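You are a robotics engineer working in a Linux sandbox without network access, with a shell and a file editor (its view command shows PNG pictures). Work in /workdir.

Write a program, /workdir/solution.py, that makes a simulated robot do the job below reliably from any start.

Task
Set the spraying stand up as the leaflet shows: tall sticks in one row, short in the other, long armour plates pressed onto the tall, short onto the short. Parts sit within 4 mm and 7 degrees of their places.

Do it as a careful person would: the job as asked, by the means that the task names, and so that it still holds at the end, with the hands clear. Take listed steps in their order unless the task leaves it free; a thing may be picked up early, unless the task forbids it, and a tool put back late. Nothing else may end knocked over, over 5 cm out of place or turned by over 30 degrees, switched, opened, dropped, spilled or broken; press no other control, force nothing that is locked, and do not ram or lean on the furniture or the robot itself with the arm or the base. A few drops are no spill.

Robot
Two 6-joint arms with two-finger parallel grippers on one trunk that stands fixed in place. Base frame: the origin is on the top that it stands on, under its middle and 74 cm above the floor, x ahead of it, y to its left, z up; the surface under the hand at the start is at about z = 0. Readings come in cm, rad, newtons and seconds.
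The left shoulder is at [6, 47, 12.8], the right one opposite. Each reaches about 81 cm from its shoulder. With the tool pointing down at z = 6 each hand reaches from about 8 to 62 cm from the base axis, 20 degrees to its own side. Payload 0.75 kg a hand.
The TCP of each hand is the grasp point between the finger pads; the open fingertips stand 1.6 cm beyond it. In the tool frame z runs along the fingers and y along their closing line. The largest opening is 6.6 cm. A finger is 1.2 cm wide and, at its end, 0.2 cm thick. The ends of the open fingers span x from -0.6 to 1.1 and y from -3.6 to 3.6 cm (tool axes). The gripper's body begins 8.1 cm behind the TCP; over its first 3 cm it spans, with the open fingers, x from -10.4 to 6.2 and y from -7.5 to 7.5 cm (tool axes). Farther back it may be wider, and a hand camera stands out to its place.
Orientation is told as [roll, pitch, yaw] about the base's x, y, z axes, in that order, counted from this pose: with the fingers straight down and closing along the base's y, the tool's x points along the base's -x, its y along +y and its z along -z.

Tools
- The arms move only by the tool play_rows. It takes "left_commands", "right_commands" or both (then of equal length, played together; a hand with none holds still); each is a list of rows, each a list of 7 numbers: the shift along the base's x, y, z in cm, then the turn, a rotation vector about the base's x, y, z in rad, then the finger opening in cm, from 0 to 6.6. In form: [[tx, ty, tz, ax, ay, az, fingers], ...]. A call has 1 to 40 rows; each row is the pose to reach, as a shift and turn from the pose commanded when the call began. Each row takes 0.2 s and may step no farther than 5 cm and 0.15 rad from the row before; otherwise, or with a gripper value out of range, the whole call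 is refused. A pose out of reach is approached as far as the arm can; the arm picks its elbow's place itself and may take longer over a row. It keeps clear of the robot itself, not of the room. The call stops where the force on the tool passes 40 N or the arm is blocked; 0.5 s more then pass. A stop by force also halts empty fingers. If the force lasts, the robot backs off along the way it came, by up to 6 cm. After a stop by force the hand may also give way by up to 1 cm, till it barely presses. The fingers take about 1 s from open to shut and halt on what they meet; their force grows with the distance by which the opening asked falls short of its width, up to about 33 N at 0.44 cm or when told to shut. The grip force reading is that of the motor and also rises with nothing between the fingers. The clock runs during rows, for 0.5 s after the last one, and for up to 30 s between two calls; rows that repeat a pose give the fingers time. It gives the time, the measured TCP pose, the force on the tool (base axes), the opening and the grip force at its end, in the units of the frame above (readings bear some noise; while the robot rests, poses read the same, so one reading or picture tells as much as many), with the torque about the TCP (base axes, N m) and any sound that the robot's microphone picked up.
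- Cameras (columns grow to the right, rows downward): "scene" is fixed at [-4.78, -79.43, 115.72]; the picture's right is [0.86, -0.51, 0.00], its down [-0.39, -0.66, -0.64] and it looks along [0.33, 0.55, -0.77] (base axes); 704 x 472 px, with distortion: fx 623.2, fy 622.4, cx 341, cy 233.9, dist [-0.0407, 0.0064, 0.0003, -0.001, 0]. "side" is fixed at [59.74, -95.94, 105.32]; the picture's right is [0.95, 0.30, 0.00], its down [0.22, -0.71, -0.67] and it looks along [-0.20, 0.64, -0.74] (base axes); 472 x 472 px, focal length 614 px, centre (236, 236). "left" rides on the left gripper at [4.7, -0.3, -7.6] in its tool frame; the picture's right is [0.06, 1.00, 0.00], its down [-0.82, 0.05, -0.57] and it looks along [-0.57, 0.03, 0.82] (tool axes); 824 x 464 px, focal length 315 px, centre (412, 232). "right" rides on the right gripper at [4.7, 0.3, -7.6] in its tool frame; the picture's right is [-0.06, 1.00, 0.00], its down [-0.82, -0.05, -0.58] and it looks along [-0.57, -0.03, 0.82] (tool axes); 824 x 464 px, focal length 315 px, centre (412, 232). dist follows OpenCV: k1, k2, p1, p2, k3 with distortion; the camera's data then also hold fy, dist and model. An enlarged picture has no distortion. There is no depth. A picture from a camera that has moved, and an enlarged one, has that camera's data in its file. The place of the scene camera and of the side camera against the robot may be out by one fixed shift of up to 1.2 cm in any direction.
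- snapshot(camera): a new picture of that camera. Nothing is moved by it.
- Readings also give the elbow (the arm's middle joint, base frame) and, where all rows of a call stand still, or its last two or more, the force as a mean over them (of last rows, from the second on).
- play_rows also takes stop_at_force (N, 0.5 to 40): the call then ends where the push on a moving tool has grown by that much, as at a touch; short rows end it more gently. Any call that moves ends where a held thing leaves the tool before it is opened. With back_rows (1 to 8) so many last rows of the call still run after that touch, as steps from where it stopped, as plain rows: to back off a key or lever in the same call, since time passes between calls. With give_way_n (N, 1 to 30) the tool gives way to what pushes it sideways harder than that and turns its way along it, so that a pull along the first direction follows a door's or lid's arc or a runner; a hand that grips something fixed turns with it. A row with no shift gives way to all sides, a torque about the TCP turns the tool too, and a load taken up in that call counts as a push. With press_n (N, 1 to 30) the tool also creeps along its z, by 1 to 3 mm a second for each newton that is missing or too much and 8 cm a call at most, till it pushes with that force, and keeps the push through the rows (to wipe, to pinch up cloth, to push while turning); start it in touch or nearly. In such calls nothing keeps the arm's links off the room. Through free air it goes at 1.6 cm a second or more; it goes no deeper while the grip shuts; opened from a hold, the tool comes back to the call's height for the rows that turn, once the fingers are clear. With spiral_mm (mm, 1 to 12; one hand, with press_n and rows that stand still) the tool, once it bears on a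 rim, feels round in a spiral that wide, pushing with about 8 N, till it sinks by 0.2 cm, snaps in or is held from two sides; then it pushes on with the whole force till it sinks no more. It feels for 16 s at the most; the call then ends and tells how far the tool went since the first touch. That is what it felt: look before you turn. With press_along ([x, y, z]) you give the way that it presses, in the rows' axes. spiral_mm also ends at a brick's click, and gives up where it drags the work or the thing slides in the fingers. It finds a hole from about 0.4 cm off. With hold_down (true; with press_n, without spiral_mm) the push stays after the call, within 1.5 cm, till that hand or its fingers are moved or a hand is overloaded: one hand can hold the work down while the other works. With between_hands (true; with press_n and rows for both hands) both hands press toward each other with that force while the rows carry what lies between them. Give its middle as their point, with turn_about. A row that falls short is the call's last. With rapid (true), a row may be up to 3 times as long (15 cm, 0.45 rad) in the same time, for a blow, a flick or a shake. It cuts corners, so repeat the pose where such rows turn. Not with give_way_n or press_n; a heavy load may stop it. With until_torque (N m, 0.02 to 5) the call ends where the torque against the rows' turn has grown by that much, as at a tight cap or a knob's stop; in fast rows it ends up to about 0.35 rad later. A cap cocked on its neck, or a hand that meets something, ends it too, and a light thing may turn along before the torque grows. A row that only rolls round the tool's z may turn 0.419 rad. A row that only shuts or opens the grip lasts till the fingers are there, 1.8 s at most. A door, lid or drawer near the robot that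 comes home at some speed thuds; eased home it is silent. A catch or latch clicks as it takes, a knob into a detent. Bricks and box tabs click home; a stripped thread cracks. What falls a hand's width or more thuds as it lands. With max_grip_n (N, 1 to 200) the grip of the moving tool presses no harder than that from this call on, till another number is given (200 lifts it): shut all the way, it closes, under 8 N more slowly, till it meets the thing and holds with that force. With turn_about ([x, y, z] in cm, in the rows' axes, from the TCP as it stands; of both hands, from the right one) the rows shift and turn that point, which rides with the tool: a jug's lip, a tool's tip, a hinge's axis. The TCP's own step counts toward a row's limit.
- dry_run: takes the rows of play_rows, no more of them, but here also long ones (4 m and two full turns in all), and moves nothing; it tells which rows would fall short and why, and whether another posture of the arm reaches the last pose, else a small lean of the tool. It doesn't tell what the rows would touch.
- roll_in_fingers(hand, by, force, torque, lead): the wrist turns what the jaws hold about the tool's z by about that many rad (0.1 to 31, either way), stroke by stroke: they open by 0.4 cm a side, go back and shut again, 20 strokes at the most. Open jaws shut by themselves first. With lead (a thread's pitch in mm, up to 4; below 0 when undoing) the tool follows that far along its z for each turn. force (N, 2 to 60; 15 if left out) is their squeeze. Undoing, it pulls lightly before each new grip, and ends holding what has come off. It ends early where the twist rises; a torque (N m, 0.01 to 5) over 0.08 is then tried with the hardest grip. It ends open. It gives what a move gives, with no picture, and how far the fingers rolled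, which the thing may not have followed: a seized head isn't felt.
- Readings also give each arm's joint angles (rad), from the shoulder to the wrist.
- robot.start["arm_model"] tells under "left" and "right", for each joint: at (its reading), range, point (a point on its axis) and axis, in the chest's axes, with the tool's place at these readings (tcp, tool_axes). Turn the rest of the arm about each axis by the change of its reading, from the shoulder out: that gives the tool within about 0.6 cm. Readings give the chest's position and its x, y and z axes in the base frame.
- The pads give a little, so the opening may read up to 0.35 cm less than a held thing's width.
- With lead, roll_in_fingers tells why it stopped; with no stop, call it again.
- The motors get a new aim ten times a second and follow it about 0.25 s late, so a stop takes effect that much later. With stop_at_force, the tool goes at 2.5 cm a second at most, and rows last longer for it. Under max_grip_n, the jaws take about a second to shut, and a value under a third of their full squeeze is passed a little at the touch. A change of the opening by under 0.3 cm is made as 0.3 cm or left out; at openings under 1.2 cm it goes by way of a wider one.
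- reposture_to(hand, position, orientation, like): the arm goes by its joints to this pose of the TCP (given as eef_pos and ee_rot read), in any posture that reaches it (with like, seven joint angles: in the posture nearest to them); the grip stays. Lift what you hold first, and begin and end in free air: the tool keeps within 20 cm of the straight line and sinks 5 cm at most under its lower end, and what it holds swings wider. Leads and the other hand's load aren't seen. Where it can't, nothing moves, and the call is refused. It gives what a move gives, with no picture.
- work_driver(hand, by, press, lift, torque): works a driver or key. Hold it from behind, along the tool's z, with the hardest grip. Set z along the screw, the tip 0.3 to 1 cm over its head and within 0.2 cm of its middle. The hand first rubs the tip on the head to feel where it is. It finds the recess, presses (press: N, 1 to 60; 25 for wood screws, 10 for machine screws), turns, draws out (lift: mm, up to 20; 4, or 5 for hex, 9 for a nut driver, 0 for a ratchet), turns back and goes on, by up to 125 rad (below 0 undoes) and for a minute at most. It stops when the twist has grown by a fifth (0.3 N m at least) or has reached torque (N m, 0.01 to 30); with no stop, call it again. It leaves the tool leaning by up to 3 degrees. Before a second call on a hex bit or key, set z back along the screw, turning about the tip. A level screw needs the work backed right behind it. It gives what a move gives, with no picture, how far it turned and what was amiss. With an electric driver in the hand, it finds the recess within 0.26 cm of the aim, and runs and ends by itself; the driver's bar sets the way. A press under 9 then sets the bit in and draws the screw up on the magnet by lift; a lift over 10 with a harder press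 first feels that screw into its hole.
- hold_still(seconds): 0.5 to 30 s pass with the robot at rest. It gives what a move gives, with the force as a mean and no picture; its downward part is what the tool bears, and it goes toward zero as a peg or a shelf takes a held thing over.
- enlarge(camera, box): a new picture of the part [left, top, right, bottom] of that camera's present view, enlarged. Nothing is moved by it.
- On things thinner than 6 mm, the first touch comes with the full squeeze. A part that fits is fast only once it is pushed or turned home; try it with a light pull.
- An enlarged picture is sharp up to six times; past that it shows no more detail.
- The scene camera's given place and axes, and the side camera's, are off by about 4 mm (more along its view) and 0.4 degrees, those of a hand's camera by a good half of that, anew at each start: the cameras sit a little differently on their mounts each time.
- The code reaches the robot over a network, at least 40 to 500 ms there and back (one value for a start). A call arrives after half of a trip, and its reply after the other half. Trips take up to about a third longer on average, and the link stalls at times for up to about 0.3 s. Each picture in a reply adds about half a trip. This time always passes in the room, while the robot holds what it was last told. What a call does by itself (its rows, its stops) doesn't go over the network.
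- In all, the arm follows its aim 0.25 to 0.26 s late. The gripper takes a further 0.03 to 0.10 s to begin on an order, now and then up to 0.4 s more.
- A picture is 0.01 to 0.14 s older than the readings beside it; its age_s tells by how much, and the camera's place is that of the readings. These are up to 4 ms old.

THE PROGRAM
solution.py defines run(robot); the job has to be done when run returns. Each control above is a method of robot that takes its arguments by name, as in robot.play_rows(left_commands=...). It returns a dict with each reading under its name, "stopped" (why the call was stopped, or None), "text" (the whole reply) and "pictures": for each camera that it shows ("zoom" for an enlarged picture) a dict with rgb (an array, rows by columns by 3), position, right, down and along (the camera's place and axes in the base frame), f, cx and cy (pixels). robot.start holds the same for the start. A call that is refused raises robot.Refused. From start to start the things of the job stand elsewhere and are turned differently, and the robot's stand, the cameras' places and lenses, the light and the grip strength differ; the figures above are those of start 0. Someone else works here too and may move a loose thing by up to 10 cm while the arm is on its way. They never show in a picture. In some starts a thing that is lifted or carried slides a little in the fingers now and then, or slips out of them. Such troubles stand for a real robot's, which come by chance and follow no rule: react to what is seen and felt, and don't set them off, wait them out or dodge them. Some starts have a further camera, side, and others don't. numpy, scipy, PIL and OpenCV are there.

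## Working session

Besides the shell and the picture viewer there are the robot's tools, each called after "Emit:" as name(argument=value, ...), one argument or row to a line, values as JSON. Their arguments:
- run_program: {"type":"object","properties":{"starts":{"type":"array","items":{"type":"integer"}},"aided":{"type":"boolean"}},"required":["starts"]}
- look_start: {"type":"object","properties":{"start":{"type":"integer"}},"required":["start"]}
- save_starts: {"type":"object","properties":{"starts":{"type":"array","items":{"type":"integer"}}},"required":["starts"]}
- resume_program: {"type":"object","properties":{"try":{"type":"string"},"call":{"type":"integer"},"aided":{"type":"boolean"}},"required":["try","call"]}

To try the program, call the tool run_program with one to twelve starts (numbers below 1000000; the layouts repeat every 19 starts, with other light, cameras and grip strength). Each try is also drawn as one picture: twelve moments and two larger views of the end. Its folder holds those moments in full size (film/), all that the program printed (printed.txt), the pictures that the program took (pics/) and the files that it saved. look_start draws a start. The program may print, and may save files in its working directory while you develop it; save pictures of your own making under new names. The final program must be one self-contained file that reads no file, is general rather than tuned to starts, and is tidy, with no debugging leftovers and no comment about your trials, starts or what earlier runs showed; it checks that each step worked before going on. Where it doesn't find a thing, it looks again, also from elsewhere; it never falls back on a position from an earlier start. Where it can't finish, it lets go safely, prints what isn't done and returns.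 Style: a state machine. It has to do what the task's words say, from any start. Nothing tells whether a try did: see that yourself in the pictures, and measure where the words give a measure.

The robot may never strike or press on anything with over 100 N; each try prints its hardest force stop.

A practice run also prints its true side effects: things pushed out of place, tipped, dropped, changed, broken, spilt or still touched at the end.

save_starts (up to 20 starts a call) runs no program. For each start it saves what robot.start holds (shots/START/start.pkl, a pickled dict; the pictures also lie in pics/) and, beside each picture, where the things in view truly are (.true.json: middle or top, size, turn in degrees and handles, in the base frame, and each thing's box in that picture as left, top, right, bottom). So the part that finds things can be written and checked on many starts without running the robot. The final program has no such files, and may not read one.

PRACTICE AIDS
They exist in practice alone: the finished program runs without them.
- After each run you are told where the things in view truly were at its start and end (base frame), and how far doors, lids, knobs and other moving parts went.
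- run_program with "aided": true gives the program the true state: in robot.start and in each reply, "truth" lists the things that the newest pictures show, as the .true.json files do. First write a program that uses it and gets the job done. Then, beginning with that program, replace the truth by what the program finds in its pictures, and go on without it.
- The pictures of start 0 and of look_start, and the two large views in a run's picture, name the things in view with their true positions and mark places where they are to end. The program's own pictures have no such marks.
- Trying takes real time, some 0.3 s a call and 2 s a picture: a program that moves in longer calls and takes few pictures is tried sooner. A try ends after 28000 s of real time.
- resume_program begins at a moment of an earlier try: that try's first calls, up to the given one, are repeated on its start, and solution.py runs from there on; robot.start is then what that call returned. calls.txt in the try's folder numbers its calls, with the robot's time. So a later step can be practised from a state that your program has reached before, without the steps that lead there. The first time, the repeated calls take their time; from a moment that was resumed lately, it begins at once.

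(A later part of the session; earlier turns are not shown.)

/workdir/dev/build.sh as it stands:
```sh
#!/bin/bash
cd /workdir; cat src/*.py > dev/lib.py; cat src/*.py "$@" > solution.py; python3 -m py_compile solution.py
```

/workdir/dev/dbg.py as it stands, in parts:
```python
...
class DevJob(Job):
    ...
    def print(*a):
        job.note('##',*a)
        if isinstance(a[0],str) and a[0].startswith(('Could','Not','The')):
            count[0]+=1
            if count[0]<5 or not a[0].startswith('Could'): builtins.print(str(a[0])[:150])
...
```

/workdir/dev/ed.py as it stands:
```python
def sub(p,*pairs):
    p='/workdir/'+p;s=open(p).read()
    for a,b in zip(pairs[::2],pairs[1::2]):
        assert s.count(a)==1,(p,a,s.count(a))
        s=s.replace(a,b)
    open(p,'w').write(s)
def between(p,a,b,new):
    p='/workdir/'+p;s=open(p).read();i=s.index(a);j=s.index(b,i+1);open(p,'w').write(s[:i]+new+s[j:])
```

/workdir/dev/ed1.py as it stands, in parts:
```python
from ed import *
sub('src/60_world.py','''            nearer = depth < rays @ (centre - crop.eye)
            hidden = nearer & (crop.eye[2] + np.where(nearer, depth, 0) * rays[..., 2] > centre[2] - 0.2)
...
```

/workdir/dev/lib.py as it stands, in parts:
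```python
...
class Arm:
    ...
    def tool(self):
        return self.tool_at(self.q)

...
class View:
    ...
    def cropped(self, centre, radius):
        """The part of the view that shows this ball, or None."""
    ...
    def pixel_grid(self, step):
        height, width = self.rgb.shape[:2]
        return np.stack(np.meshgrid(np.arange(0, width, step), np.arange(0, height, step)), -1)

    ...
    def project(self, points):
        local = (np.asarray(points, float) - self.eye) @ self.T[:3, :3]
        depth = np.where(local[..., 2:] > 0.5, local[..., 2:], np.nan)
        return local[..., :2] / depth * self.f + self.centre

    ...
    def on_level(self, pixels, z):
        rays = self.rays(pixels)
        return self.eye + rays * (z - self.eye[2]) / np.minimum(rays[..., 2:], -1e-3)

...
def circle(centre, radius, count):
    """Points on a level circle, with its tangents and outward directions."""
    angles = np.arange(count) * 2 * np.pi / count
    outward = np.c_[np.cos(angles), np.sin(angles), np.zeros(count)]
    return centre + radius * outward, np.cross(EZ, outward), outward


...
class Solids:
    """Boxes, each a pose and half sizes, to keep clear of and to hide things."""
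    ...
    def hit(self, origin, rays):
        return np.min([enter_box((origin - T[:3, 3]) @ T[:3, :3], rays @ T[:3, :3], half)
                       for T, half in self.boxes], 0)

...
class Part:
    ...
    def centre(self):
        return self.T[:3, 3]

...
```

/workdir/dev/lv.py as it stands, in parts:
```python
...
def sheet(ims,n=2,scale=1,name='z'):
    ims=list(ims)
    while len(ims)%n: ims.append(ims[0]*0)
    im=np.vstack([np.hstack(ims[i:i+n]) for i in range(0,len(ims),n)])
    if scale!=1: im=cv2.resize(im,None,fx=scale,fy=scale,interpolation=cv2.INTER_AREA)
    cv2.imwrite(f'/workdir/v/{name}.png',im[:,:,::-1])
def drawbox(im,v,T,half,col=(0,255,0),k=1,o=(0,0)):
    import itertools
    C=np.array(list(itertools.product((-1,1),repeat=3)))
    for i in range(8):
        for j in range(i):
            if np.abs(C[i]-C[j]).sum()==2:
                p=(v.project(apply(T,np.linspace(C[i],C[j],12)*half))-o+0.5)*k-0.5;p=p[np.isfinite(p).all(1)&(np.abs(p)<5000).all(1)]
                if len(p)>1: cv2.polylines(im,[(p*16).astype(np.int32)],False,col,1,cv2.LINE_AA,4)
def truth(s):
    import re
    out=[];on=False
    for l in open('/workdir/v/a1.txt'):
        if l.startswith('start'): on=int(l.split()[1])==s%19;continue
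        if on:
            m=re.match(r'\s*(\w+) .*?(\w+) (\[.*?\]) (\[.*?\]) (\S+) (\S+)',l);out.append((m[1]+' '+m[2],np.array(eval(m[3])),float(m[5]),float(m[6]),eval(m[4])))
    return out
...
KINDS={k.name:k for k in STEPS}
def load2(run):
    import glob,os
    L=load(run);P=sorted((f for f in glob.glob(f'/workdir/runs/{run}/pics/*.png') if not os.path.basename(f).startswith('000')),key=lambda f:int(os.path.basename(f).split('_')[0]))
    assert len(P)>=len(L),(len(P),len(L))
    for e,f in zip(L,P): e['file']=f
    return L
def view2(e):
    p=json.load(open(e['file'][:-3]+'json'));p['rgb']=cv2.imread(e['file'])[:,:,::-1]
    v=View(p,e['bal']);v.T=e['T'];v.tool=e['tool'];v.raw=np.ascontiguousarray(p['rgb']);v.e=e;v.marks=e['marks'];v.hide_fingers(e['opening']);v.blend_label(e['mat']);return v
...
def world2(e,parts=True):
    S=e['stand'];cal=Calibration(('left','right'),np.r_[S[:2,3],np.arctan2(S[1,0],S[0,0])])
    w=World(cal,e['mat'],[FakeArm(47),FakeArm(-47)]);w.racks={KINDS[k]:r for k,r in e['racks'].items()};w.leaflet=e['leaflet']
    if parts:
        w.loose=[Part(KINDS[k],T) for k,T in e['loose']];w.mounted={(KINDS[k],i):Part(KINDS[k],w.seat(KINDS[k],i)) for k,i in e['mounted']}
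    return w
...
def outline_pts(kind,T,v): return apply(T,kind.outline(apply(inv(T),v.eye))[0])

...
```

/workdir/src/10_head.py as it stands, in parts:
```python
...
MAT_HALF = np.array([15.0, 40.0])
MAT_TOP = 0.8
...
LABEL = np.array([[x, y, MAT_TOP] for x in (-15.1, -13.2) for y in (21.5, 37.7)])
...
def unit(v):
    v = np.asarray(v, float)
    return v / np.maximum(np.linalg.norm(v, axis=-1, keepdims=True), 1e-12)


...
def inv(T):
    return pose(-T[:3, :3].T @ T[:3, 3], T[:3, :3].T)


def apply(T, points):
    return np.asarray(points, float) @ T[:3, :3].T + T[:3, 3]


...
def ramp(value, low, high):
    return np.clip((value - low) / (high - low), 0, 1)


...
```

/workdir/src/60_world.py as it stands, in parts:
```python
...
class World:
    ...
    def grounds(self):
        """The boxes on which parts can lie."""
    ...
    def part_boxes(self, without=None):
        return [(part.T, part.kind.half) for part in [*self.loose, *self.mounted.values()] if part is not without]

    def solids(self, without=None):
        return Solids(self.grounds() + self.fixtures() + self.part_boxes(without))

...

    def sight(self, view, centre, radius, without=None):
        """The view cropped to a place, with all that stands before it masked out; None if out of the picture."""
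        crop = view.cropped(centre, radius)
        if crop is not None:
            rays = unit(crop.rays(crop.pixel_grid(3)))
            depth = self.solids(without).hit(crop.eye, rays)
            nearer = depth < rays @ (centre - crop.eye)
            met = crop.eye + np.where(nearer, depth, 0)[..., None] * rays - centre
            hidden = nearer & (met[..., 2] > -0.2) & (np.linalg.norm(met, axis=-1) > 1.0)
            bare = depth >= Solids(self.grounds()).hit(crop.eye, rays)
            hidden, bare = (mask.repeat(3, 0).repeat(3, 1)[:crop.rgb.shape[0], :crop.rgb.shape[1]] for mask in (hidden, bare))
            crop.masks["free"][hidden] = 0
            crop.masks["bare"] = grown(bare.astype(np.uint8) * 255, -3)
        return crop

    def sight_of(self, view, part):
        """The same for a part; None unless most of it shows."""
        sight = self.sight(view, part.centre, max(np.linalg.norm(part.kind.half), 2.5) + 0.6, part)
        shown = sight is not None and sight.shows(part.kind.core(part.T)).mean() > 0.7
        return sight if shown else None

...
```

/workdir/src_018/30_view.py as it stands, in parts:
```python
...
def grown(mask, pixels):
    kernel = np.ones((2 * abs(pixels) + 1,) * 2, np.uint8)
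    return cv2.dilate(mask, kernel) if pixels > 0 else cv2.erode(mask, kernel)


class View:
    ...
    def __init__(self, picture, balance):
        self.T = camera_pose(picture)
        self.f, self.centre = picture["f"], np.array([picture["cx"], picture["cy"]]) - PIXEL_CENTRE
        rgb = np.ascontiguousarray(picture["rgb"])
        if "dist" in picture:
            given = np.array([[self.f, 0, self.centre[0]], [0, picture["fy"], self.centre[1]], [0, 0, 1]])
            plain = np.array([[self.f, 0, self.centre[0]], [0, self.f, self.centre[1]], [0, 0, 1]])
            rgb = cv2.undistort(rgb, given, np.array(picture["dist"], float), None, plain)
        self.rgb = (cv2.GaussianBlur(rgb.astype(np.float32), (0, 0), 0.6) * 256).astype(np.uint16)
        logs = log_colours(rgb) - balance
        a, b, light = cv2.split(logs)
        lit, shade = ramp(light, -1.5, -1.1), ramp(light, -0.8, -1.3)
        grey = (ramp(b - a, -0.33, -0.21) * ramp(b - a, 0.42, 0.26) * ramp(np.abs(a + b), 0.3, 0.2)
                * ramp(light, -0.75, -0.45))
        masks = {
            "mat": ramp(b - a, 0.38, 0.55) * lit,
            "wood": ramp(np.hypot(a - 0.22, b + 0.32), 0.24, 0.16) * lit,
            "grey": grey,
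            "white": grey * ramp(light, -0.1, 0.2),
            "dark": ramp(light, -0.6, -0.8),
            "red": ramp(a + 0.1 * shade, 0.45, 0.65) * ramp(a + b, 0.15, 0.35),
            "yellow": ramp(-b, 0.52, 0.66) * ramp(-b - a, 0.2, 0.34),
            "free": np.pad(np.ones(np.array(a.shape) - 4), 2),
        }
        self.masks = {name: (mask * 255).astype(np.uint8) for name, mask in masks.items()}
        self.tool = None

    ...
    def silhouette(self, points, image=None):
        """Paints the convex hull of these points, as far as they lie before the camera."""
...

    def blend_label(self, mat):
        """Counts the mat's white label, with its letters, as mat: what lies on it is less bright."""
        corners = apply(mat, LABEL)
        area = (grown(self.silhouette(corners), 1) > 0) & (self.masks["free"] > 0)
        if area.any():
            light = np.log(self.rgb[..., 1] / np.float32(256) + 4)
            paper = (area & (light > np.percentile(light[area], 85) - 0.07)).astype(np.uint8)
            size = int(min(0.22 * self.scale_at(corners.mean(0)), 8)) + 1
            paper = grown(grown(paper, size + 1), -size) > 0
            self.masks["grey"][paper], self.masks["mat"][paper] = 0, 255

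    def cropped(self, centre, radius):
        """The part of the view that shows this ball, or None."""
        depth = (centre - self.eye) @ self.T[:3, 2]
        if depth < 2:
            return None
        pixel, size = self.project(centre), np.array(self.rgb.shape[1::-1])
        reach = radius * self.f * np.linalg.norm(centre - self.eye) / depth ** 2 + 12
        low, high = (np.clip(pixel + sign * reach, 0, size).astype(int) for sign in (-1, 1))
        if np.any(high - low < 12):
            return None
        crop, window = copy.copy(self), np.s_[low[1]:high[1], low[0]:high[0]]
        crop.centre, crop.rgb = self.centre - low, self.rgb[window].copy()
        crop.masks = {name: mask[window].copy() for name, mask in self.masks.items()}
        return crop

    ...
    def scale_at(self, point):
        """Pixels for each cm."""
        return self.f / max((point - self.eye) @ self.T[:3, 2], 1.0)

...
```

View /workdir/v/z.png

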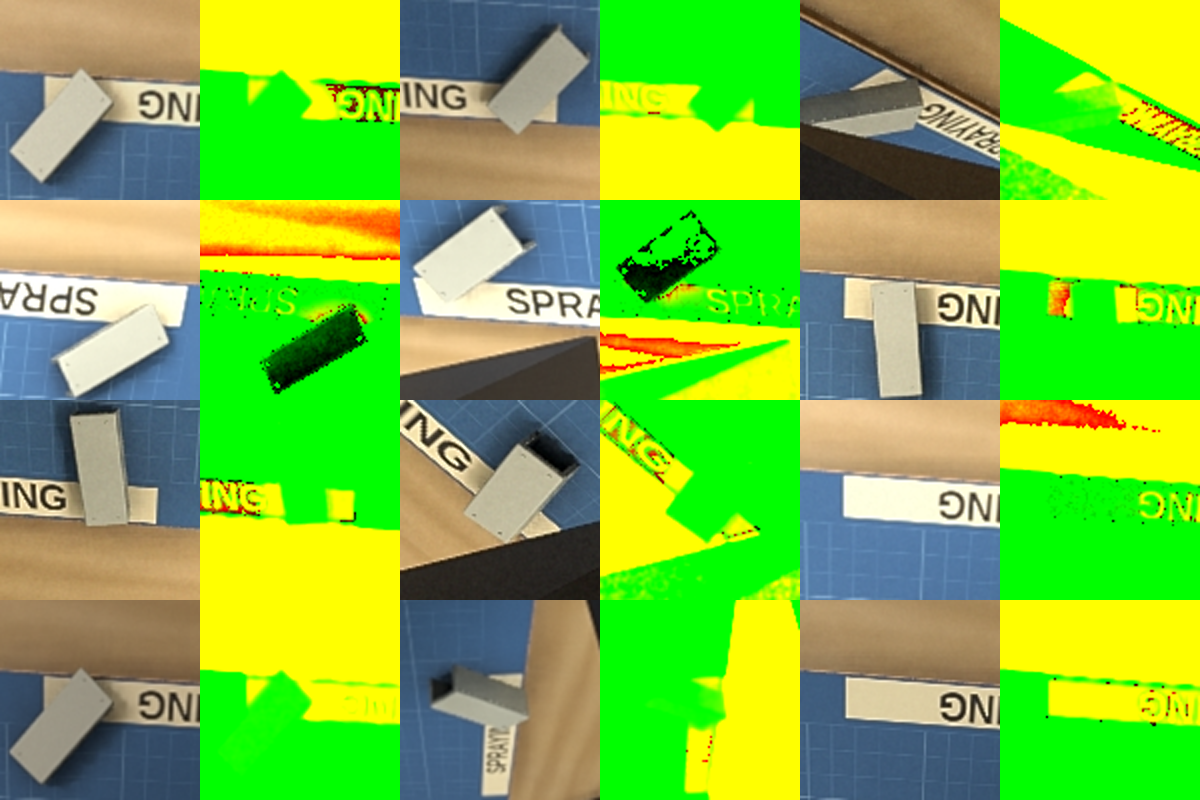

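```bash
cd /workdir/dev; python - <<'E'
from ed import *
sub('src/30_view.py','''            "dark": ramp''','''            "cream": np.maximum(ramp(a - b, 0.04, 0.1), ramp(self.rgb[..., 0] / 256, 249, 254)),
            "dark": ramp''')
between('src/30_view.py','    def blend_label','    def cropped','''    def blend_label(self, mat):
        """Counts the mat's cream label, with its letters, as mat; a plate that lies on it stays grey."""
        corners = apply(mat, LABEL)
        paper = grown(self.silhouette(corners), 1) & self.masks["free"] & self.masks["cream"] > 127
        size = int(min(0.22 * self.scale_at(corners.mean(0)), 8)) + 1
        paper = grown(grown(grown(paper.astype(np.uint8), -1), size + 1), -size) > 0
        self.masks["grey"][paper], self.masks["mat"][paper] = 0, 255

''')
E
./build.sh >/dev/null; python h1.py 018_start22 22.7 22.3 0 27; cp ../v/z.png ../v/z1.png; python h1.py 018_start22 44.5 -14.9 0 27; python h1.py 018_start29 23.5 34.3 0 20;  cp ../v/z.png ../v/z2.png; python h1.py 018_start30 23.2 23.8 0 20; python - <<'E'
import cv2,numpy as np
cv2.imwrite('/workdir/v/z.png',np.vstack([cv2.imread(f'/workdir/v/{n}.png') for n in ('z1','z2','z')]))
E
```

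```text
0 sc 8 blobs 1 guesses 8 short plate [23.6  22.02  1.7 ] up[-0.  1.  0.] seen 0.67 found 0.72 shows True col 1.00 apart 7.0
1 sc 12 blobs 1 guesses 30 long plate [22.95 22.22  1.44] up[0.   0.01 1.  ] seen 1.00 found 0.90 shows True col 1.00 apart 7.0
2 sc 12 blobs 1 guesses 22 long plate [22.94 22.24  1.44] up[-0.    0.01  1.  ] seen 1.00 found 0.95 shows True col 1.00 apart 7.0
6 sc 5 blobs 0
13 sc 12 blobs 1 guesses 18 long plate [22.89 22.47  1.7 ] up[ 0. -1.  0.] seen 0.66 found 0.55 shows False col 0.22 apart 7.0
16 sc 8 blobs 1 guesses 16 long plate [22.99 22.31  1.44] up[-0.  0.  1.] seen 1.00 found 0.95 shows True col 1.00 apart 7.0
0 sc 6 blobs 0
3 sc 7 blobs 0
4 sc 7 blobs 0
6 sc 8 blobs 1 guesses 20 short plate [ 43.96 -17.83   4.2 ] up[-1. -0.  0.] seen 0.21 found 0.82 shows True col 1.00 apart 0.2
7 sc 9 blobs 1 guesses 24 short plate [ 45.22 -14.77   1.45] up[-0.   -0.01  1.  ] seen 0.86 found 0.98 shows True col 1.00 apart 2.4
9 sc 12 blobs 1 guesses 30 short plate [ 45.21 -14.78   1.45] up[-0.  0.  1.] seen 0.76 found 0.98 shows True col 1.00 apart 2.3
10 sc 10 blobs 1 guesses 18 short plate [ 45.17 -14.8    1.45] up[ 0.   -0.01  1.  ] seen 0.74 found 0.93 shows True col 1.00 apart 2.3
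13 sc 12 blobs 1 guesses 26 short plate [ 45.09 -14.68   1.45] up[ 0. -0.  1.] seen 0.79 found 0.62 shows True col 1.00 apart 2.3
15 sc 14 blobs 1 guesses 26 short plate [ 45.4  -15.08   1.91] up[ 0.09  0.95 -0.28] seen 0.44 found 0.81 shows True col 0.96 apart 2.1
21 sc 8 blobs 1 guesses 32 long plate [ 37.72 -10.44   5.4 ] up[ 1.  0. -0.] seen 0.65 found 0.26 shows True col 0.67 apart 7.0
24 sc 17 blobs 1 guesses 32 short plate [ 44.85 -15.48   1.45] up[ 0. -0. -1.] seen 0.83 found 0.47 shows False col 0.73 apart 2.1
0 sc 10 blobs 1 guesses 4 long plate [23.27 33.32  1.7 ] up[0. 1. 0.] seen 0.96 found 0.56 shows False col 0.94 apart 6.5
1 sc 12 blobs 1 guesses 6 long plate [23.43 33.42  1.45] up[-0. -0.  1.] seen 1.00 found 0.94 shows True col 1.00 apart 6.5
2 sc 12 blobs 1 guesses 6 long plate [23.46 33.42  1.45] up[-0. -0.  1.] seen 1.00 found 0.99 shows True col 1.00 apart 6.5
1 sc 12 blobs 1 guesses 8 long plate [23.74 22.98  1.45] up[ 0. -0.  1.] seen 1.00 found 0.93 shows True col 1.00 apart 7.0
2 sc 12 blobs 1 guesses 6 long plate [23.76 22.98  1.44] up[0. 0. 1.] seen 1.00 found 0.79 shows True col 1.00 apart 7.0
14 sc 9 blobs 1 guesses 28 long plate [22.63 22.49  0.65] up[-0.  0.  1.] seen 1.00 found 0.92 shows True col 1.00 apart 7.0
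15 sc 13 blobs 1 guesses 24 long plate [23.75 22.99  1.44] up[0.01 0.01 1.  ] seen 0.98 found 0.83 shows True col 1.00 apart 7.0
18 sc 9 blobs 1 guesses 8 long plate [23.76 22.97  1.44] up[0. 0. 1.] seen 1.00 found 0.99 shows True col 1.00 apart 7.0
```

View /workdir/v/z.png

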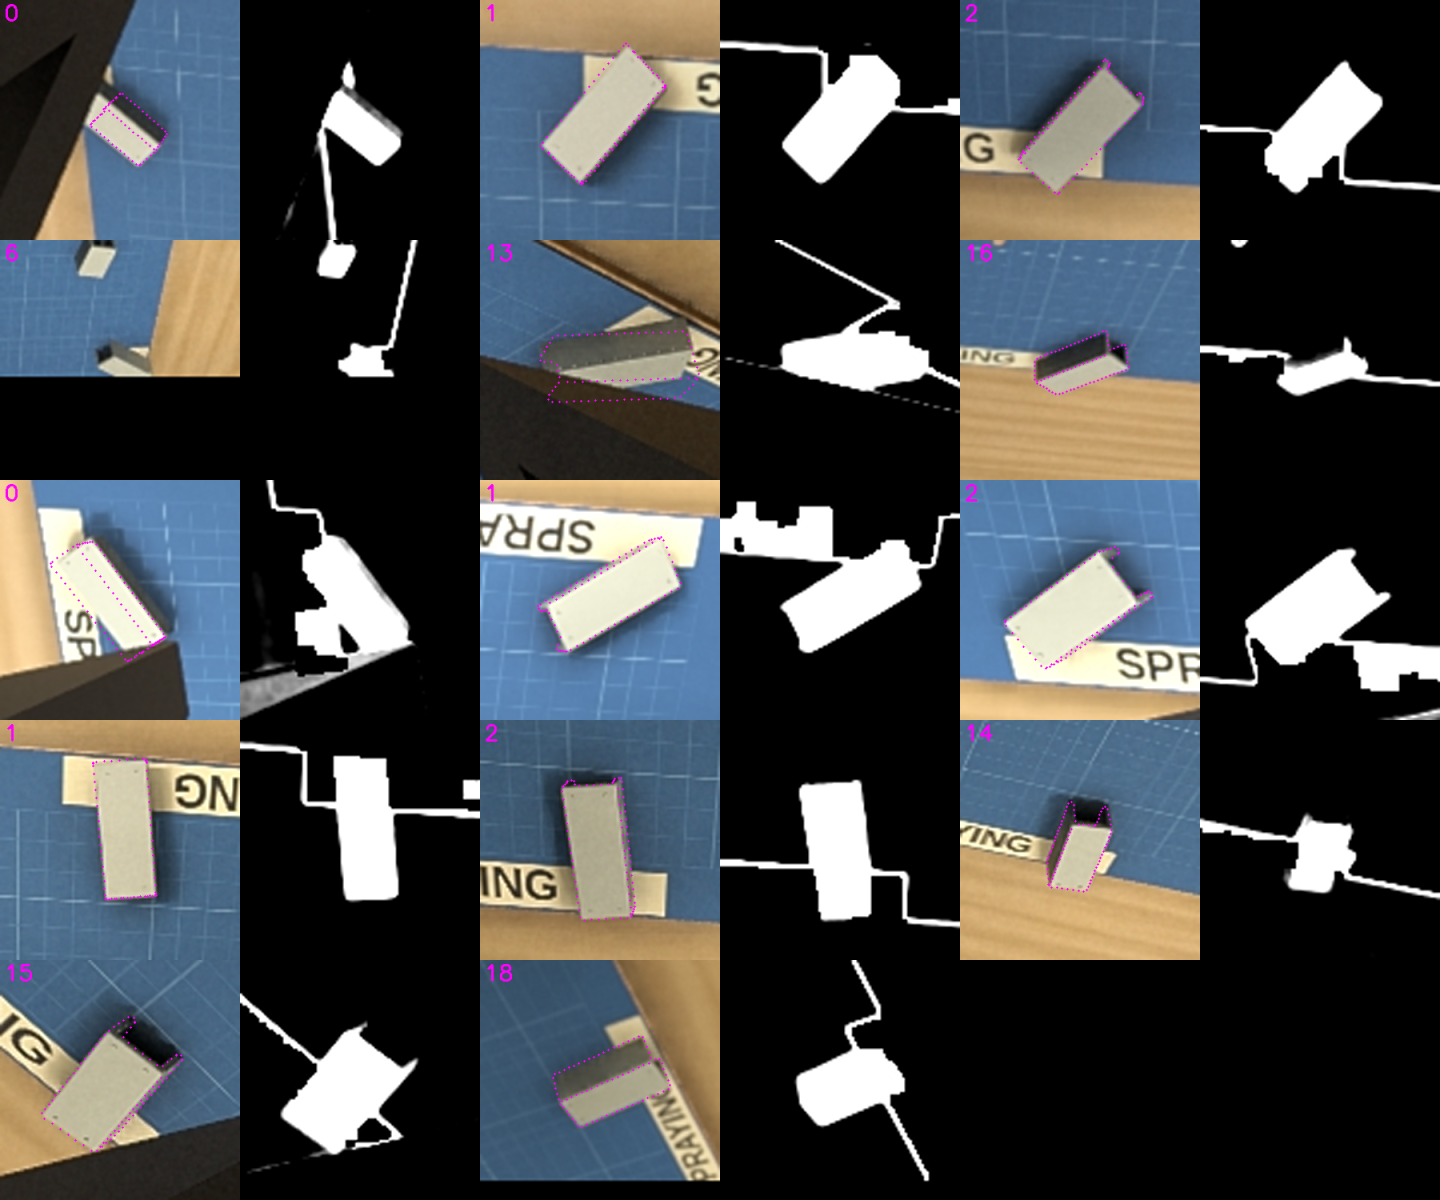

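```bash
cd /workdir/dev; python - <<'E'
from ed import *
sub('src/30_view.py',"grown(grown(grown(paper.astype(np.uint8), -1), size + 1), -size)","grown(grown(paper.astype(np.uint8), size + 1), -size)")
E
./build.sh >/dev/null; grep -n "SEARCH>\|##\|ORIENT" ../runs/018_start27/trace.txt | cut -c1-150 | awk 'NR<4||NR>12'; python - <<'E'
from lv import *
for t in truth(27):
    if 'long' in t[0]: print(t)
L=load2('018_start27');print([(k,T[:3,3]) for k,T in L[30]['loose'] if 'long' in k])
E
grep -n "##" ../runs/018_start25/trace.txt | cut -c1-150
```

```text
1:ORIENT>CHOOSE call 0-28 look 12 t None cpu 15.1 [0, 1, 0, 0]
3:SEARCH>CHOOSE call 28-30 look 13 t None cpu 0.5 [0, 1, 0, 0]
5:SEARCH>CHOOSE call 30-32 look 14 t None cpu 2.6 [0, 1, 0, 0]
25:SEARCH>CHOOSE call 50-52 look 24 t None cpu 0.3 [0, 1, 0, 0]
27:SEARCH>CHOOSE call 52-54 look 25 t None cpu 0.5 [0, 1, 0, 0]
29:SEARCH>CHOOSE call 54-56 look 26 t None cpu 1.0 [0, 1, 0, 0]
94:## Could not decide which part goes where next: no long plate is in sight and in reach
98:SEARCH>CHOOSE call 287-289 look 85 t None cpu 0.4 [0, 1, 0, 0]
100:SEARCH>CHOOSE call 289-292 look 86 t None cpu 0.6 [0, 1, 0, 0]
102:SEARCH>CHOOSE call 292-294 look 87 t None cpu 1.0 [0, 1, 0, 0]
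104:SEARCH>CHOOSE call 294-297 look 88 t None cpu 0.4 [0, 1, 0, 0]
106:SEARCH>CHOOSE call 297-299 look 89 t None cpu 0.5 [0, 1, 0, 0]
108:SEARCH>CHOOSE call 299-302 look 90 t None cpu 0.4 [0, 1, 0, 0]
110:SEARCH>CHOOSE call 302-304 look 91 t None cpu 0.3 [0, 1, 0, 0]
112:SEARCH>CHOOSE call 304-308 look 92 t None cpu 0.4 [0, 1, 0, 0]
114:SEARCH>CHOOSE call 308-310 look 93 t None cpu 0.3 [0, 1, 0, 0]
116:SEARCH>CHOOSE call 310-313 look 94 t None cpu 0.8 [0, 0, 0, 0]
228:## The stand is set up.
('long plate', array([24.4, -2.3,  1.5]), -36.0, 0.0, [4.4, 1.8, 1.3])
('long plate', array([26.7,  8. ,  1.5]), 126.0, 0.0, [4.4, 1.8, 1.3])
('long plate', array([40.4, 34.9,  1.5]), -123.0, 0.0, [4.4, 1.8, 1.3])
('long plate', array([48.5, 16.5,  1.5]), -170.0, 0.0, [4.4, 1.8, 1.3])
[('long plate', array([23.87, -2.24,  1.42])), ('long plate', array([26.17,  8.05,  1.42])), ('long plate', array([48.06, 16.58,  1.45]))]
22:## Could not line the part up just above its place: the tall stick does not come over its place
26:## Could not line the part up just above its place: the tall stick does not come over its place
31:## Could not put a stick into its hole: the tall stick misses its hole
35:## Could not line the part up just above its place: the tall stick does not show in the fingers
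38:## Could not bring the part over its place: the tall stick does not show in the fingers
41:## Could not bring the part over its place: the tall stick does not show in the fingers
44:## Could not bring the part over its place: the tall stick does not show in the fingers
47:## Could not bring the part over its place: the tall stick does not show in the fingers
50:## Could not bring the part over its place: the tall stick does not show in the fingers
174:## Could not press a plate onto its stick: the short plate does not go onto its pin
216:## The stand is set up.
```

```bash
cd /workdir/dev; python h1.py 018_start27 48.5 16.5 0 1 >/dev/null 2>&1; python h1.py 018_start27 40.4 34.9 0 95; sed -n 8,60p ../runs/018_start25/trace.txt | cut -c1-150;  sed -n 168,180p ../runs/018_start25/trace.txt | cut -c1-150; cat g1.py g3.py
```

```text
0 sc 11 blobs 1 guesses 24 long plate [39.95 35.    1.45] up[-0.   -0.01  1.  ] seen 0.44 found 0.98 shows True col 1.00 apart 5.0
5 sc 12 blobs 1 guesses 18 long plate [40.08 35.34  1.54] up[-0.39  0.13  0.91] seen 0.47 found 1.00 shows True col 1.00 apart 5.1
9 sc 6 blobs 0
12 sc 5 blobs 0
13 sc 5 blobs 0
14 sc 7 blobs 1 guesses 4 short plate [41.05 37.21  0.65] up[0. 0. 1.] seen 0.72 found 0.80 shows True col 1.00 apart 6.5
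15 sc 7 blobs 0
17 sc 8 blobs 1 guesses 2 short plate [41.05 37.12  0.65] up[0. 0. 1.] seen 0.74 found 0.84 shows True col 1.00 apart 6.4
21 sc 8 blobs 1 guesses 28 long plate [39.88 35.07  1.45] up[0. 0. 1.] seen 0.29 found 0.89 shows True col 1.00 apart 5.1
26 sc 12 blobs 1 guesses 6 long plate [40.48 37.52  0.66] up[0.   0.01 1.  ] seen 0.69 found 0.92 shows True col 1.00 apart 6.7
27 sc 13 blobs 1 guesses 4 long plate [40.39 37.73  0.66] up[0.   0.01 1.  ] seen 0.69 found 0.92 shows True col 1.00 apart 7.0
28 sc 13 blobs 1 guesses 18 long plate [39.95 35.    1.45] up[-0.  0.  1.] seen 0.63 found 0.96 shows True col 1.00 apart 5.0
35 sc 18 blobs 1 guesses 30 long plate [39.95 35.03  1.44] up[-0. -0.  1.] seen 0.55 found 0.98 shows True col 1.00 apart 5.0
36 sc 21 blobs 1 guesses 16 long plate [39.95 35.07  1.43] up[-0. -0.  1.] seen 1.00 found 0.83 shows True col 1.00 apart 5.0
37 sc 22 blobs 1 guesses 30 long plate [39.94 35.01  1.44] up[-0. -0.  1.] seen 0.48 found 0.98 shows True col 0.93 apart 5.0
62 sc 13 blobs 0
63 sc 6 blobs 1 guesses 4 short plate [40.28 37.55  0.65] up[-0.  0.  1.] seen 0.58 found 0.95 shows True col 1.00 apart 7.0
64 sc 7 blobs 0
65 sc 6 blobs 0
80 sc 7 blobs 0
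81 sc 7 blobs 0
82 sc 6 blobs 1 guesses 22 long plate [39.96 35.03  1.45] up[-0.  0.  1.] seen 0.57 found 0.94 shows True col 1.00 apart 7.0
83 sc 6 blobs 1 guesses 20 long plate [39.96 35.03  1.45] up[-0.  0.  1.] seen 0.57 found 0.94 shows True col 1.00 apart 7.0
85 sc 8 blobs 1 guesses 28 long plate [39.91 35.07  1.45] up[-0. -0.  1.] seen 0.54 found 0.90 shows True col 1.00 apart 7.0
86 sc 9 blobs 1 guesses 26 long plate [39.91 35.11  1.44] up[-0.  0.  1.] seen 0.51 found 0.96 shows True col 1.00 apart 7.0
87 sc 4 blobs 0
89 sc 12 blobs 1 guesses 14 long plate [39.58 35.27  1.45] up[ 0. -0.  1.] seen 1.00 found 0.39 shows False col 0.78 apart 7.0
93 sc 13 blobs 1 guesses 28 long plate [39.95 34.99  1.44] up[ 0.01 -0.01  1.  ] seen 1.00 found 0.96 shows True col 1.00 apart 7.0
94 sc 22 blobs 1 guesses 26 long plate [39.95 35.02  1.43] up[0. 0. 1.] seen 1.00 found 0.96 shows True col 1.00 apart 7.0
RELEASE>CHECK call 53-55 look 19 t 119.5 cpu 0.0 
CHECK>CHOOSE call 55-56 look 20 t None cpu 0.9 [-0.08 -0.02 -0.03  0.12 -0.03  0.45]False
CHOOSE>APPROACH call 56-56 look 20 t None cpu 0.1 left tall stick [38.88 35.05  6.17] up[0. 0. 1.] w1.2 -> 3 cost 2.2 z[ 0.35 -0.2  -0.91]
APPROACH>GRIP call 56-58 look 21 t None cpu 0.2 
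GRIP>CARRY call 58-66 look 22 t 138.3 cpu 0.1 
CARRY>ALIGN call 66-68 look 23 t 143.0 cpu 0.2  hold [1.13 0.02 2.71] found 0.88 seen 1.00 miss [0.26 2.74]
ALIGN>INSERT call 68-73 look 26 t None cpu 1.3  hold [1.14 0.02 2.7 ] found 0.93 seen 1.00 miss [0.06 2.08]
INSERT>RELEASE call 73-78 look 27 t 154.3 cpu 0.2  hold [1.05 0.03 2.81] found 0.80 seen 1.00 miss [ 0.09 -0.08]
RELEASE>CHECK call 78-80 look 27 t 158.2 cpu 0.0 
CHECK>CHOOSE call 80-81 look 28 t None cpu 0.3 [-0.01 -0.02 -0.   -0.17  0.02  0.66]False
CHOOSE>APPROACH call 81-81 look 28 t None cpu 0.1 left tall stick [38.87 30.03  6.12] up[0. 0. 1.] w1.2 -> 2 cost 2.3 z[ 0.35 -0.2  -0.91]
APPROACH>GRIP call 81-83 look 29 t None cpu 0.4 
GRIP>CARRY call 83-91 look 30 t 175.2 cpu 0.1 
CARRY>ALIGN call 91-93 look 31 t 180.6 cpu 0.2  hold [1.03 0.04 2.76] found 0.87 seen 1.00 miss [0.37 2.85]
## Could not line the part up just above its place: the tall stick does not come over its place
ALIGN>RECOVER call 93-107 look 35 t 195.6 cpu 0.9  hold [0.66 0.06 2.54] found 0.76 seen 0.75 miss [0.18 2.14]
RECOVER>CARRY call 107-110 look 35 t 200.4 cpu 0.0  hold [0.66 0.06 2.54] found 0.76 seen 0.75 miss [0.25 3.14]
CARRY>ALIGN call 110-112 look 36 t 202.1 cpu 0.2  hold [0.86 0.06 2.7 ] found 0.82 seen 0.83 miss [0.11 3.58]
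## Could not line the part up just above its place: the tall stick does not come over its place
ALIGN>RECOVER call 112-128 look 40 t 219.9 cpu 1.0  hold [0.75 0.07 2.58] found 0.76 seen 0.77 miss [0.21 2.05]
RECOVER>CARRY call 128-131 look 40 t 224.7 cpu 0.0  hold [0.75 0.07 2.58] found 0.76 seen 0.77 miss [0.25 3.25]
CARRY>ALIGN call 131-133 look 41 t 226.4 cpu 0.2  hold [0.97 0.06 2.81] found 0.87 seen 1.00 miss [0.22 3.44]
ALIGN>INSERT call 133-138 look 43 t None cpu 0.6  hold [0.91 0.06 2.76] found 0.84 seen 0.92 miss [0.07 2.05]
## Could not put a stick into its hole: the tall stick misses its hole
INSERT>RECOVER call 138-142 look 44 t None cpu 0.2  hold [0.78 0.07 2.76] found 0.76 seen 0.55 miss [0.44 0.7 ]
RECOVER>CARRY call 142-148 look 44 t 245.0 cpu 0.0  hold [0.78 0.07 2.76] found 0.76 seen 0.55 miss [0.55 3.43]
CARRY>ALIGN call 148-150 look 45 t 247.9 cpu 0.2  hold [0.8  0.08 2.98] found 0.85 seen 1.00 miss [0.41 3.63]
## Could not line the part up just above its place: the tall stick does not show in the fingers
ALIGN>RECOVER call 150-151 look 46 t None cpu 0.2  hold [0.8  0.08 2.98] found 0.34 seen 0.63 miss [0.41 3.65]
RECOVER>CARRY call 151-151 look 46 t None cpu 0.0  hold [0.8  0.08 2.98] found 0.34 seen 0.63 miss [0.41 3.65]
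## Could not bring the part over its place: the tall stick does not show in the fingers
CARRY>RECOVER call 151-152 look 47 t None cpu 0.2  hold [0.8  0.08 2.98] found 0.34 seen 0.63 miss [0.41 3.64]
RECOVER>CARRY call 152-152 look 47 t None cpu 0.0  hold [0.8  0.08 2.98] found 0.34 seen 0.63 miss [0.41 3.64]
## Could not bring the part over its place: the tall stick does not show in the fingers
CARRY>RECOVER call 152-153 look 48 t None cpu 0.2  hold [0.8  0.08 2.98] found 0.32 seen 0.63 miss [0.4  3.63]
RECOVER>CARRY call 153-153 look 48 t None cpu 0.0  hold [0.8  0.08 2.98] found 0.32 seen 0.63 miss [0.4  3.63]
## Could not bring the part over its place: the tall stick does not show in the fingers
CARRY>RECOVER call 153-154 look 49 t None cpu 0.2  hold [0.8  0.08 2.98] found 0.37 seen 0.63 miss [0.4  3.62]
RECOVER>CARRY call 154-154 look 49 t None cpu 0.0  hold [0.8  0.08 2.98] found 0.37 seen 0.63 miss [0.4  3.62]
## Could not bring the part over its place: the tall stick does not show in the fingers
CARRY>RECOVER call 154-155 look 50 t None cpu 0.2  hold [0.8  0.08 2.98] found 0.37 seen 0.63 miss [0.4 3.6]
RECOVER>CARRY call 155-155 look 50 t None cpu 0.0  hold [0.8  0.08 2.98] found 0.37 seen 0.63 miss [0.4 3.6]
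## Could not bring the part over its place: the tall stick does not show in the fingers
CARRY>RECOVER call 155-156 look 51 t None cpu 0.2  hold [0.8  0.08 2.98] found 0.37 seen 0.63 miss [0.4 3.6]
RECOVER>CARRY call 156-156 look 51 t None cpu 0.0  hold [0.8  0.08 2.98] found 0.37 seen 0.63 miss [0.4 3.6]
CARRY>LAY_ASIDE call 156-156 look 51 t None cpu 0.0  hold [0.8  0.08 2.98] found 0.37 seen 0.63 miss [0.4 3.6]
LAY_ASIDE>CHOOSE call 156-163 look 53 t None cpu 2.0 
CHOOSE>APPROACH call 163-163 look 53 t None cpu 0.0 left tall stick [38.79 24.99  6.11] up[0. 0. 1.] w1.2 -> 2 cost 2.2 z[ 0.19 -0.18 -0.97]
APPROACH>GRIP call 163-165 look 54 t None cpu 0.2 
GRIP>CARRY call 165-173 look 55 t 283.7 cpu 0.1 
CARRY>ALIGN call 173-175 look 56 t 287.8 cpu 0.2  hold [0.89 0.05 3.14] found 0.87 seen 1.00 miss [0.08 3.06]
ALIGN>INSERT call 175-181 look 59 t None cpu 1.2  hold [0.88 0.05 3.15] found 0.88 seen 1.00 miss [0.12 1.8 ]
INSERT>RELEASE call 181-185 look 60 t 299.3 cpu 0.2  hold [0.79 0.07 3.25] found 0.85 seen 1.00 miss [ 0.04 -0.15]
CHECK>CHOOSE call 556-557 look 152 t None cpu 0.6 
CHOOSE>APPROACH call 557-557 look 152 t None cpu 0.1 right short plate [19.04 -4.02  1.44] up[0. 0. 1.] w1.8 -> 4 cost 2.8 z[-0. -0. -1.]
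APPROACH>GRIP call 557-559 look 153 t None cpu 0.4 
GRIP>CARRY call 559-566 look 154 t 920.2 cpu 0.3 
CARRY>ALIGN call 566-568 look 155 t 924.3 cpu 0.2  hold [0.09 0.   1.01] found 0.82 seen 1.00 miss [0.35 3.58]
ALIGN>PRESS call 568-575 look 158 t None cpu 2.0  hold [ 0.07 -0.01  1.03] found 0.96 seen 1.00 miss [0.09 0.83]
## Could not press a plate onto its stick: the short plate does not go onto its pin
PRESS>RECOVER call 575-581 look 159 t None cpu 0.1  hold [ 0.07 -0.01  1.03] found 0.96 seen 1.00 miss [0.13 0.82]
RECOVER>CARRY call 581-583 look 159 t 943.1 cpu 0.0  hold [ 0.07 -0.01  1.03] found 0.96 seen 1.00 miss [0.39 0.96]
CARRY>ALIGN call 583-585 look 160 t 944.8 cpu 0.1  hold [ 0.06 -0.02  1.04] found 1.00 seen 1.00 miss [0.08 3.18]
ALIGN>PRESS call 585-589 look 162 t None cpu 1.3  hold [ 0.08 -0.    1.01] found 1.00 seen 1.00 miss [0.08 1.29]
PRESS>RELEASE call 589-599 look 162 t 963.4 cpu 0.0  hold [ 0.08 -0.    1.01] found 1.00 seen 1.00 miss [ 0.02 -0.04]
RELEASE>CHECK call 599-601 look 162 t 967.2 cpu 0.0 
from lv import *
# print changes in truth of parts across looks
run=sys.argv[1];L=load2(run);lo,hi=int(sys.argv[2]),int(sys.argv[3]);pat=sys.argv[4]
last=None
for i,e in list(enumerate(L))[lo:hi]:
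    s=sorted((tuple(t['centre']),t['tilt']) for t in e['truth'] or [] if pat in tname(t))
    if s!=last: print(i,e['state'],' '.join(f'{c[0]},{c[1]},{c[2]}/{t}' for c,t in s))
    last=s
from lv import *
C=pickle.load(open(f'/workdir/runs/{sys.argv[1]}/calls.pkl','rb'));lo,hi=int(sys.argv[2]),int(sys.argv[3]);pat=sys.argv[4];last=set()
for i in range(lo,hi):
    f,k,r=C[i];h='left' if 'left_commands' in k else 'right'
    s=set((t['name'][0]+t['name'].split()[-1][0],*t['centre'],t['tilt'])+((t['yaw'],) if 'plate' in t['name'] else ()) for t in r['truth'] or [] if any(p in t['name'] for p in pat.split(',')))
    print(i,f[:4],h[0],r.get('t'),r.get(h+'_eef_pos',''),r.get(h+'_force',''),r.get(h+'_opening',''),r.get('heard',''),r['stopped'] or '',sorted(s-last) if i>lo else '');last=s
```

View /workdir/v/z.png

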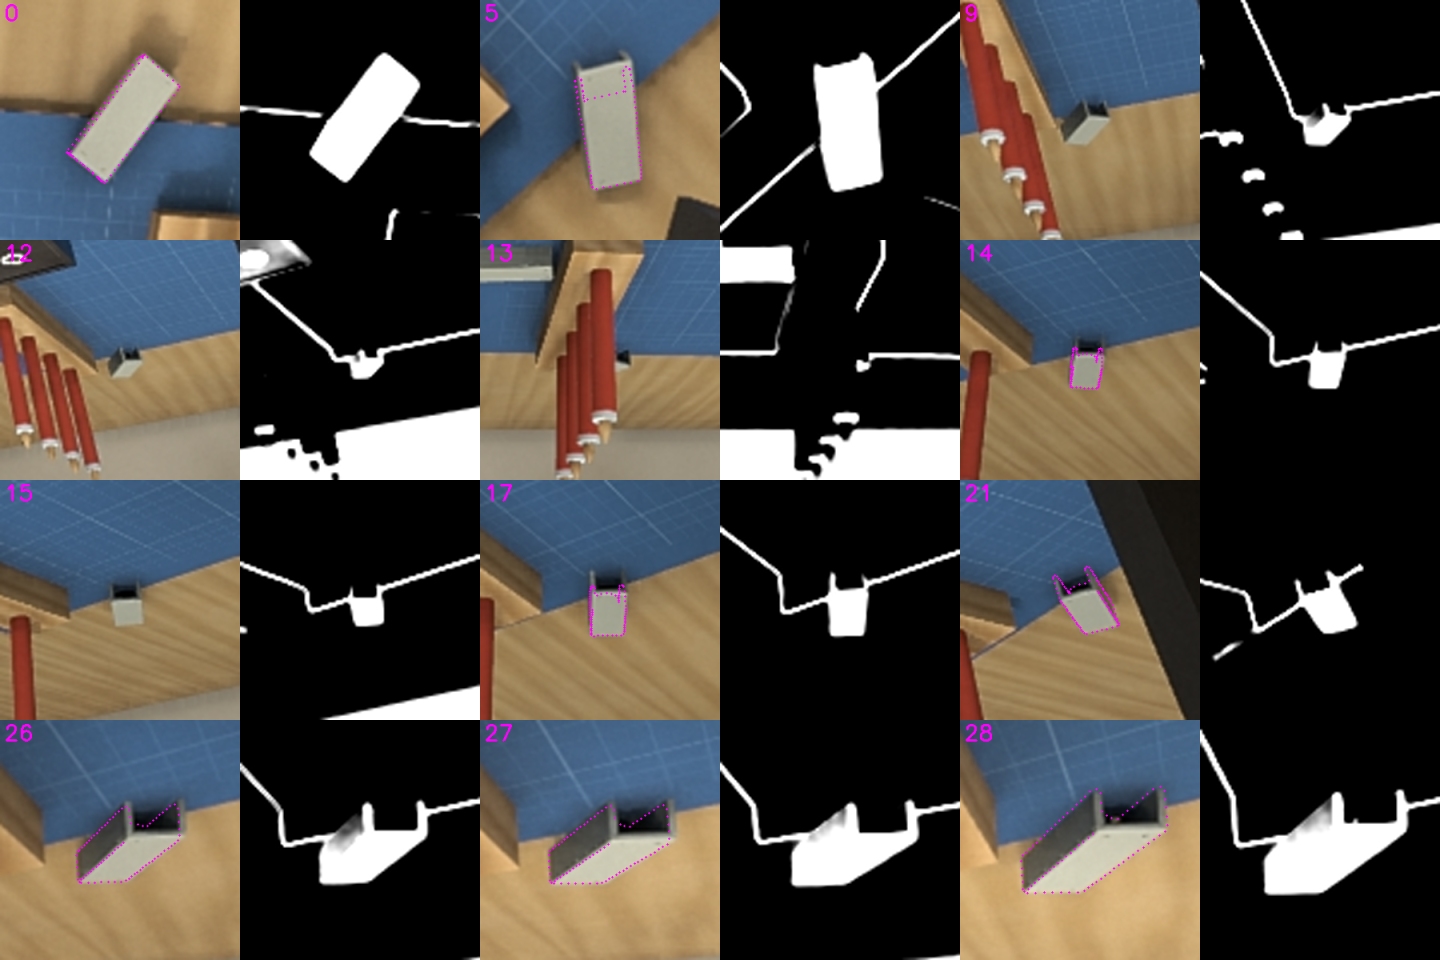

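```bash
cd /workdir/dev; python - <<'E'
from ed import *
between('src/60_world.py','    def sight(self','    def sight_of','''    def sight(self, view, centre, radius, without=None):
        """The view cropped to a place, with all that stands before it masked out; None if out of the picture."""
        crop = view.cropped(centre, radius)
        if crop is not None:
            grid, (height, width) = crop.pixel_grid(3), crop.rgb.shape[:2]
            rays = unit(crop.rays(grid))
            depth = self.solids(without).hit(crop.eye, rays)
            nearer = depth < rays @ (centre - crop.eye)
            met = crop.eye + np.where(nearer, depth, 0)[..., None] * rays
            table_behind = np.any(np.abs(apply(inv(self.mat), crop.on_level(grid, 0.0))[..., :2]) > MAT_HALF, -1)
            hidden = (nearer & (met[..., 2] > centre[2] - 0.2) & (np.linalg.norm(met - centre, axis=-1) > 1.0)
                      & (table_behind | (met[..., 2] > MAT_TOP + 0.1)))
            bare = depth >= Solids(self.grounds()).hit(crop.eye, rays)
            hidden, bare = (mask.repeat(3, 0).repeat(3, 1)[:height, :width] for mask in (hidden, bare))
            crop.masks["free"][hidden] = 0
            crop.masks["bare"] = grown(bare.astype(np.uint8) * 255, -3)
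        return crop

''')
E
./build.sh >/dev/null; python h1.py 018_start27 40.4 34.9 0 30; python - <<'E'
from lv import *
L=load2('018_start25');ims=[]
for i in (30,31,32,34,35,42,43,45,46):
    e=L[i];v=view2(e);w=world2(e);k,T,wd=e['hold'];T=v.tool@T;im=v.raw.copy()
    for p in v.project(outline_pts(KINDS[k],T,v)): cv2.circle(im,tuple(p.round().astype(int)),1,(0,255,0),-1)
    for b in w.part_boxes(): drawbox(im,v,*b,(255,0,255))
    ims.append(cv2.putText(im[:,150:680].copy(),str(i),(5,25),0,0.9,(255,0,255),2))
sheet(ims,3,0.9)
E
python g1.py 018_start25 29 56 "tall stick"
```

```text
0 sc 11 blobs 1 guesses 24 long plate [39.97 35.    1.45] up[-0.   -0.01  1.  ] seen 1.00 found 0.99 shows True col 1.00 apart 5.0
5 sc 12 blobs 1 guesses 18 long plate [39.92 35.05  1.44] up[-0.    0.01  1.  ] seen 0.91 found 0.77 shows True col 1.00 apart 5.0
9 sc 6 blobs 0
12 sc 5 blobs 0
13 sc 5 blobs 0
14 sc 7 blobs 1 guesses 4 short plate [41.05 37.21  0.65] up[0. 0. 1.] seen 0.72 found 0.80 shows True col 1.00 apart 6.5
15 sc 7 blobs 0
17 sc 8 blobs 1 guesses 2 short plate [41.05 37.12  0.65] up[0. 0. 1.] seen 0.74 found 0.84 shows True col 1.00 apart 6.4
21 sc 8 blobs 1 guesses 28 long plate [39.89 35.06  1.45] up[ 0. -0.  1.] seen 0.40 found 0.68 shows True col 1.00 apart 5.0
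26 sc 12 blobs 1 guesses 6 long plate [40.48 37.51  0.66] up[0.   0.01 1.  ] seen 0.70 found 0.90 shows True col 1.00 apart 6.7
27 sc 13 blobs 1 guesses 4 long plate [40.39 37.73  0.66] up[0.   0.01 1.  ] seen 0.69 found 0.92 shows True col 1.00 apart 7.0
28 sc 13 blobs 1 guesses 18 long plate [39.95 35.02  1.44] up[-0.  0.  1.] seen 0.70 found 0.95 shows True col 1.00 apart 5.0
29 GRIP 39.0,24.0,6.1/0 39.0,29.0,6.1/0 39.2,-8.0,6.5/0 39.2,8.2,6.5/0
30 CARRY 39.0,24.0,6.1/0 39.2,-8.0,6.5/0 39.2,8.2,6.5/0 39.7,28.5,9.8/2
31 ALIGN 39.0,24.0,6.1/0 39.1,2.6,9.3/1 39.2,-8.0,6.5/0 39.2,8.2,6.5/0
32 ALIGN 39.0,24.0,6.1/0 39.2,-8.0,6.5/0 39.2,3.0,8.4/1 39.2,8.2,6.5/0
33 ALIGN 39.0,24.0,6.1/0 39.2,-8.0,6.5/0 39.2,8.2,6.5/0 39.4,3.3,8.2/1
34 ALIGN 39.0,24.0,6.1/0 39.2,-8.0,6.5/0 39.2,8.2,6.5/0 39.3,3.5,8.2/1
35 CARRY 39.0,24.0,6.1/0 39.1,3.8,9.2/2 39.2,-8.0,6.5/0 39.2,8.2,6.5/0
36 ALIGN 39.0,24.0,6.1/0 39.2,-8.0,6.5/0 39.2,8.2,6.5/0 39.3,2.9,9.9/3
37 ALIGN 39.0,24.0,6.1/0 39.1,2.8,8.4/1 39.2,-8.0,6.5/0 39.2,8.2,6.5/0
38 ALIGN 39.0,24.0,6.1/0 39.2,-8.0,6.5/0 39.2,3.0,8.2/1 39.2,8.2,6.5/0
39 ALIGN 39.0,24.0,6.1/0 39.2,-8.0,6.5/0 39.2,3.3,8.2/1 39.2,8.2,6.5/0
40 CARRY 39.0,24.0,6.1/0 39.2,-8.0,6.5/0 39.2,3.3,9.4/1 39.2,8.2,6.5/0
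41 ALIGN 39.0,24.0,6.1/0 39.2,-8.0,6.5/0 39.2,8.2,6.5/0 39.4,2.9,9.9/1
42 ALIGN 39.0,24.0,6.1/0 39.1,2.9,8.5/1 39.2,-8.0,6.5/0 39.2,8.2,6.5/0
43 INSERT 39.0,24.0,6.1/0 39.1,2.9,7.0/2 39.2,-8.0,6.5/0 39.2,8.2,6.5/0
44 CARRY 39.0,24.0,6.1/0 39.2,-8.0,6.5/0 39.2,8.2,6.5/0 39.3,2.7,9.8/3
45 ALIGN 39.0,24.0,6.1/0 39.2,-8.0,6.5/0 39.2,8.2,6.5/0 39.3,2.8,10.3/3
51 LAY_ASIDE 25.4,17.8,6.5/72 39.0,24.0,6.1/0 39.2,-8.0,6.5/0 39.2,8.2,6.5/0
52 LAY_ASIDE 27.1,16.1,1.4/90 39.0,24.0,6.1/0 39.2,-8.0,6.5/0 39.2,8.2,6.5/0
55 CARRY 27.1,16.1,1.4/90 39.2,-8.0,6.5/0 39.2,8.2,6.5/0 39.4,23.8,9.6/1
```

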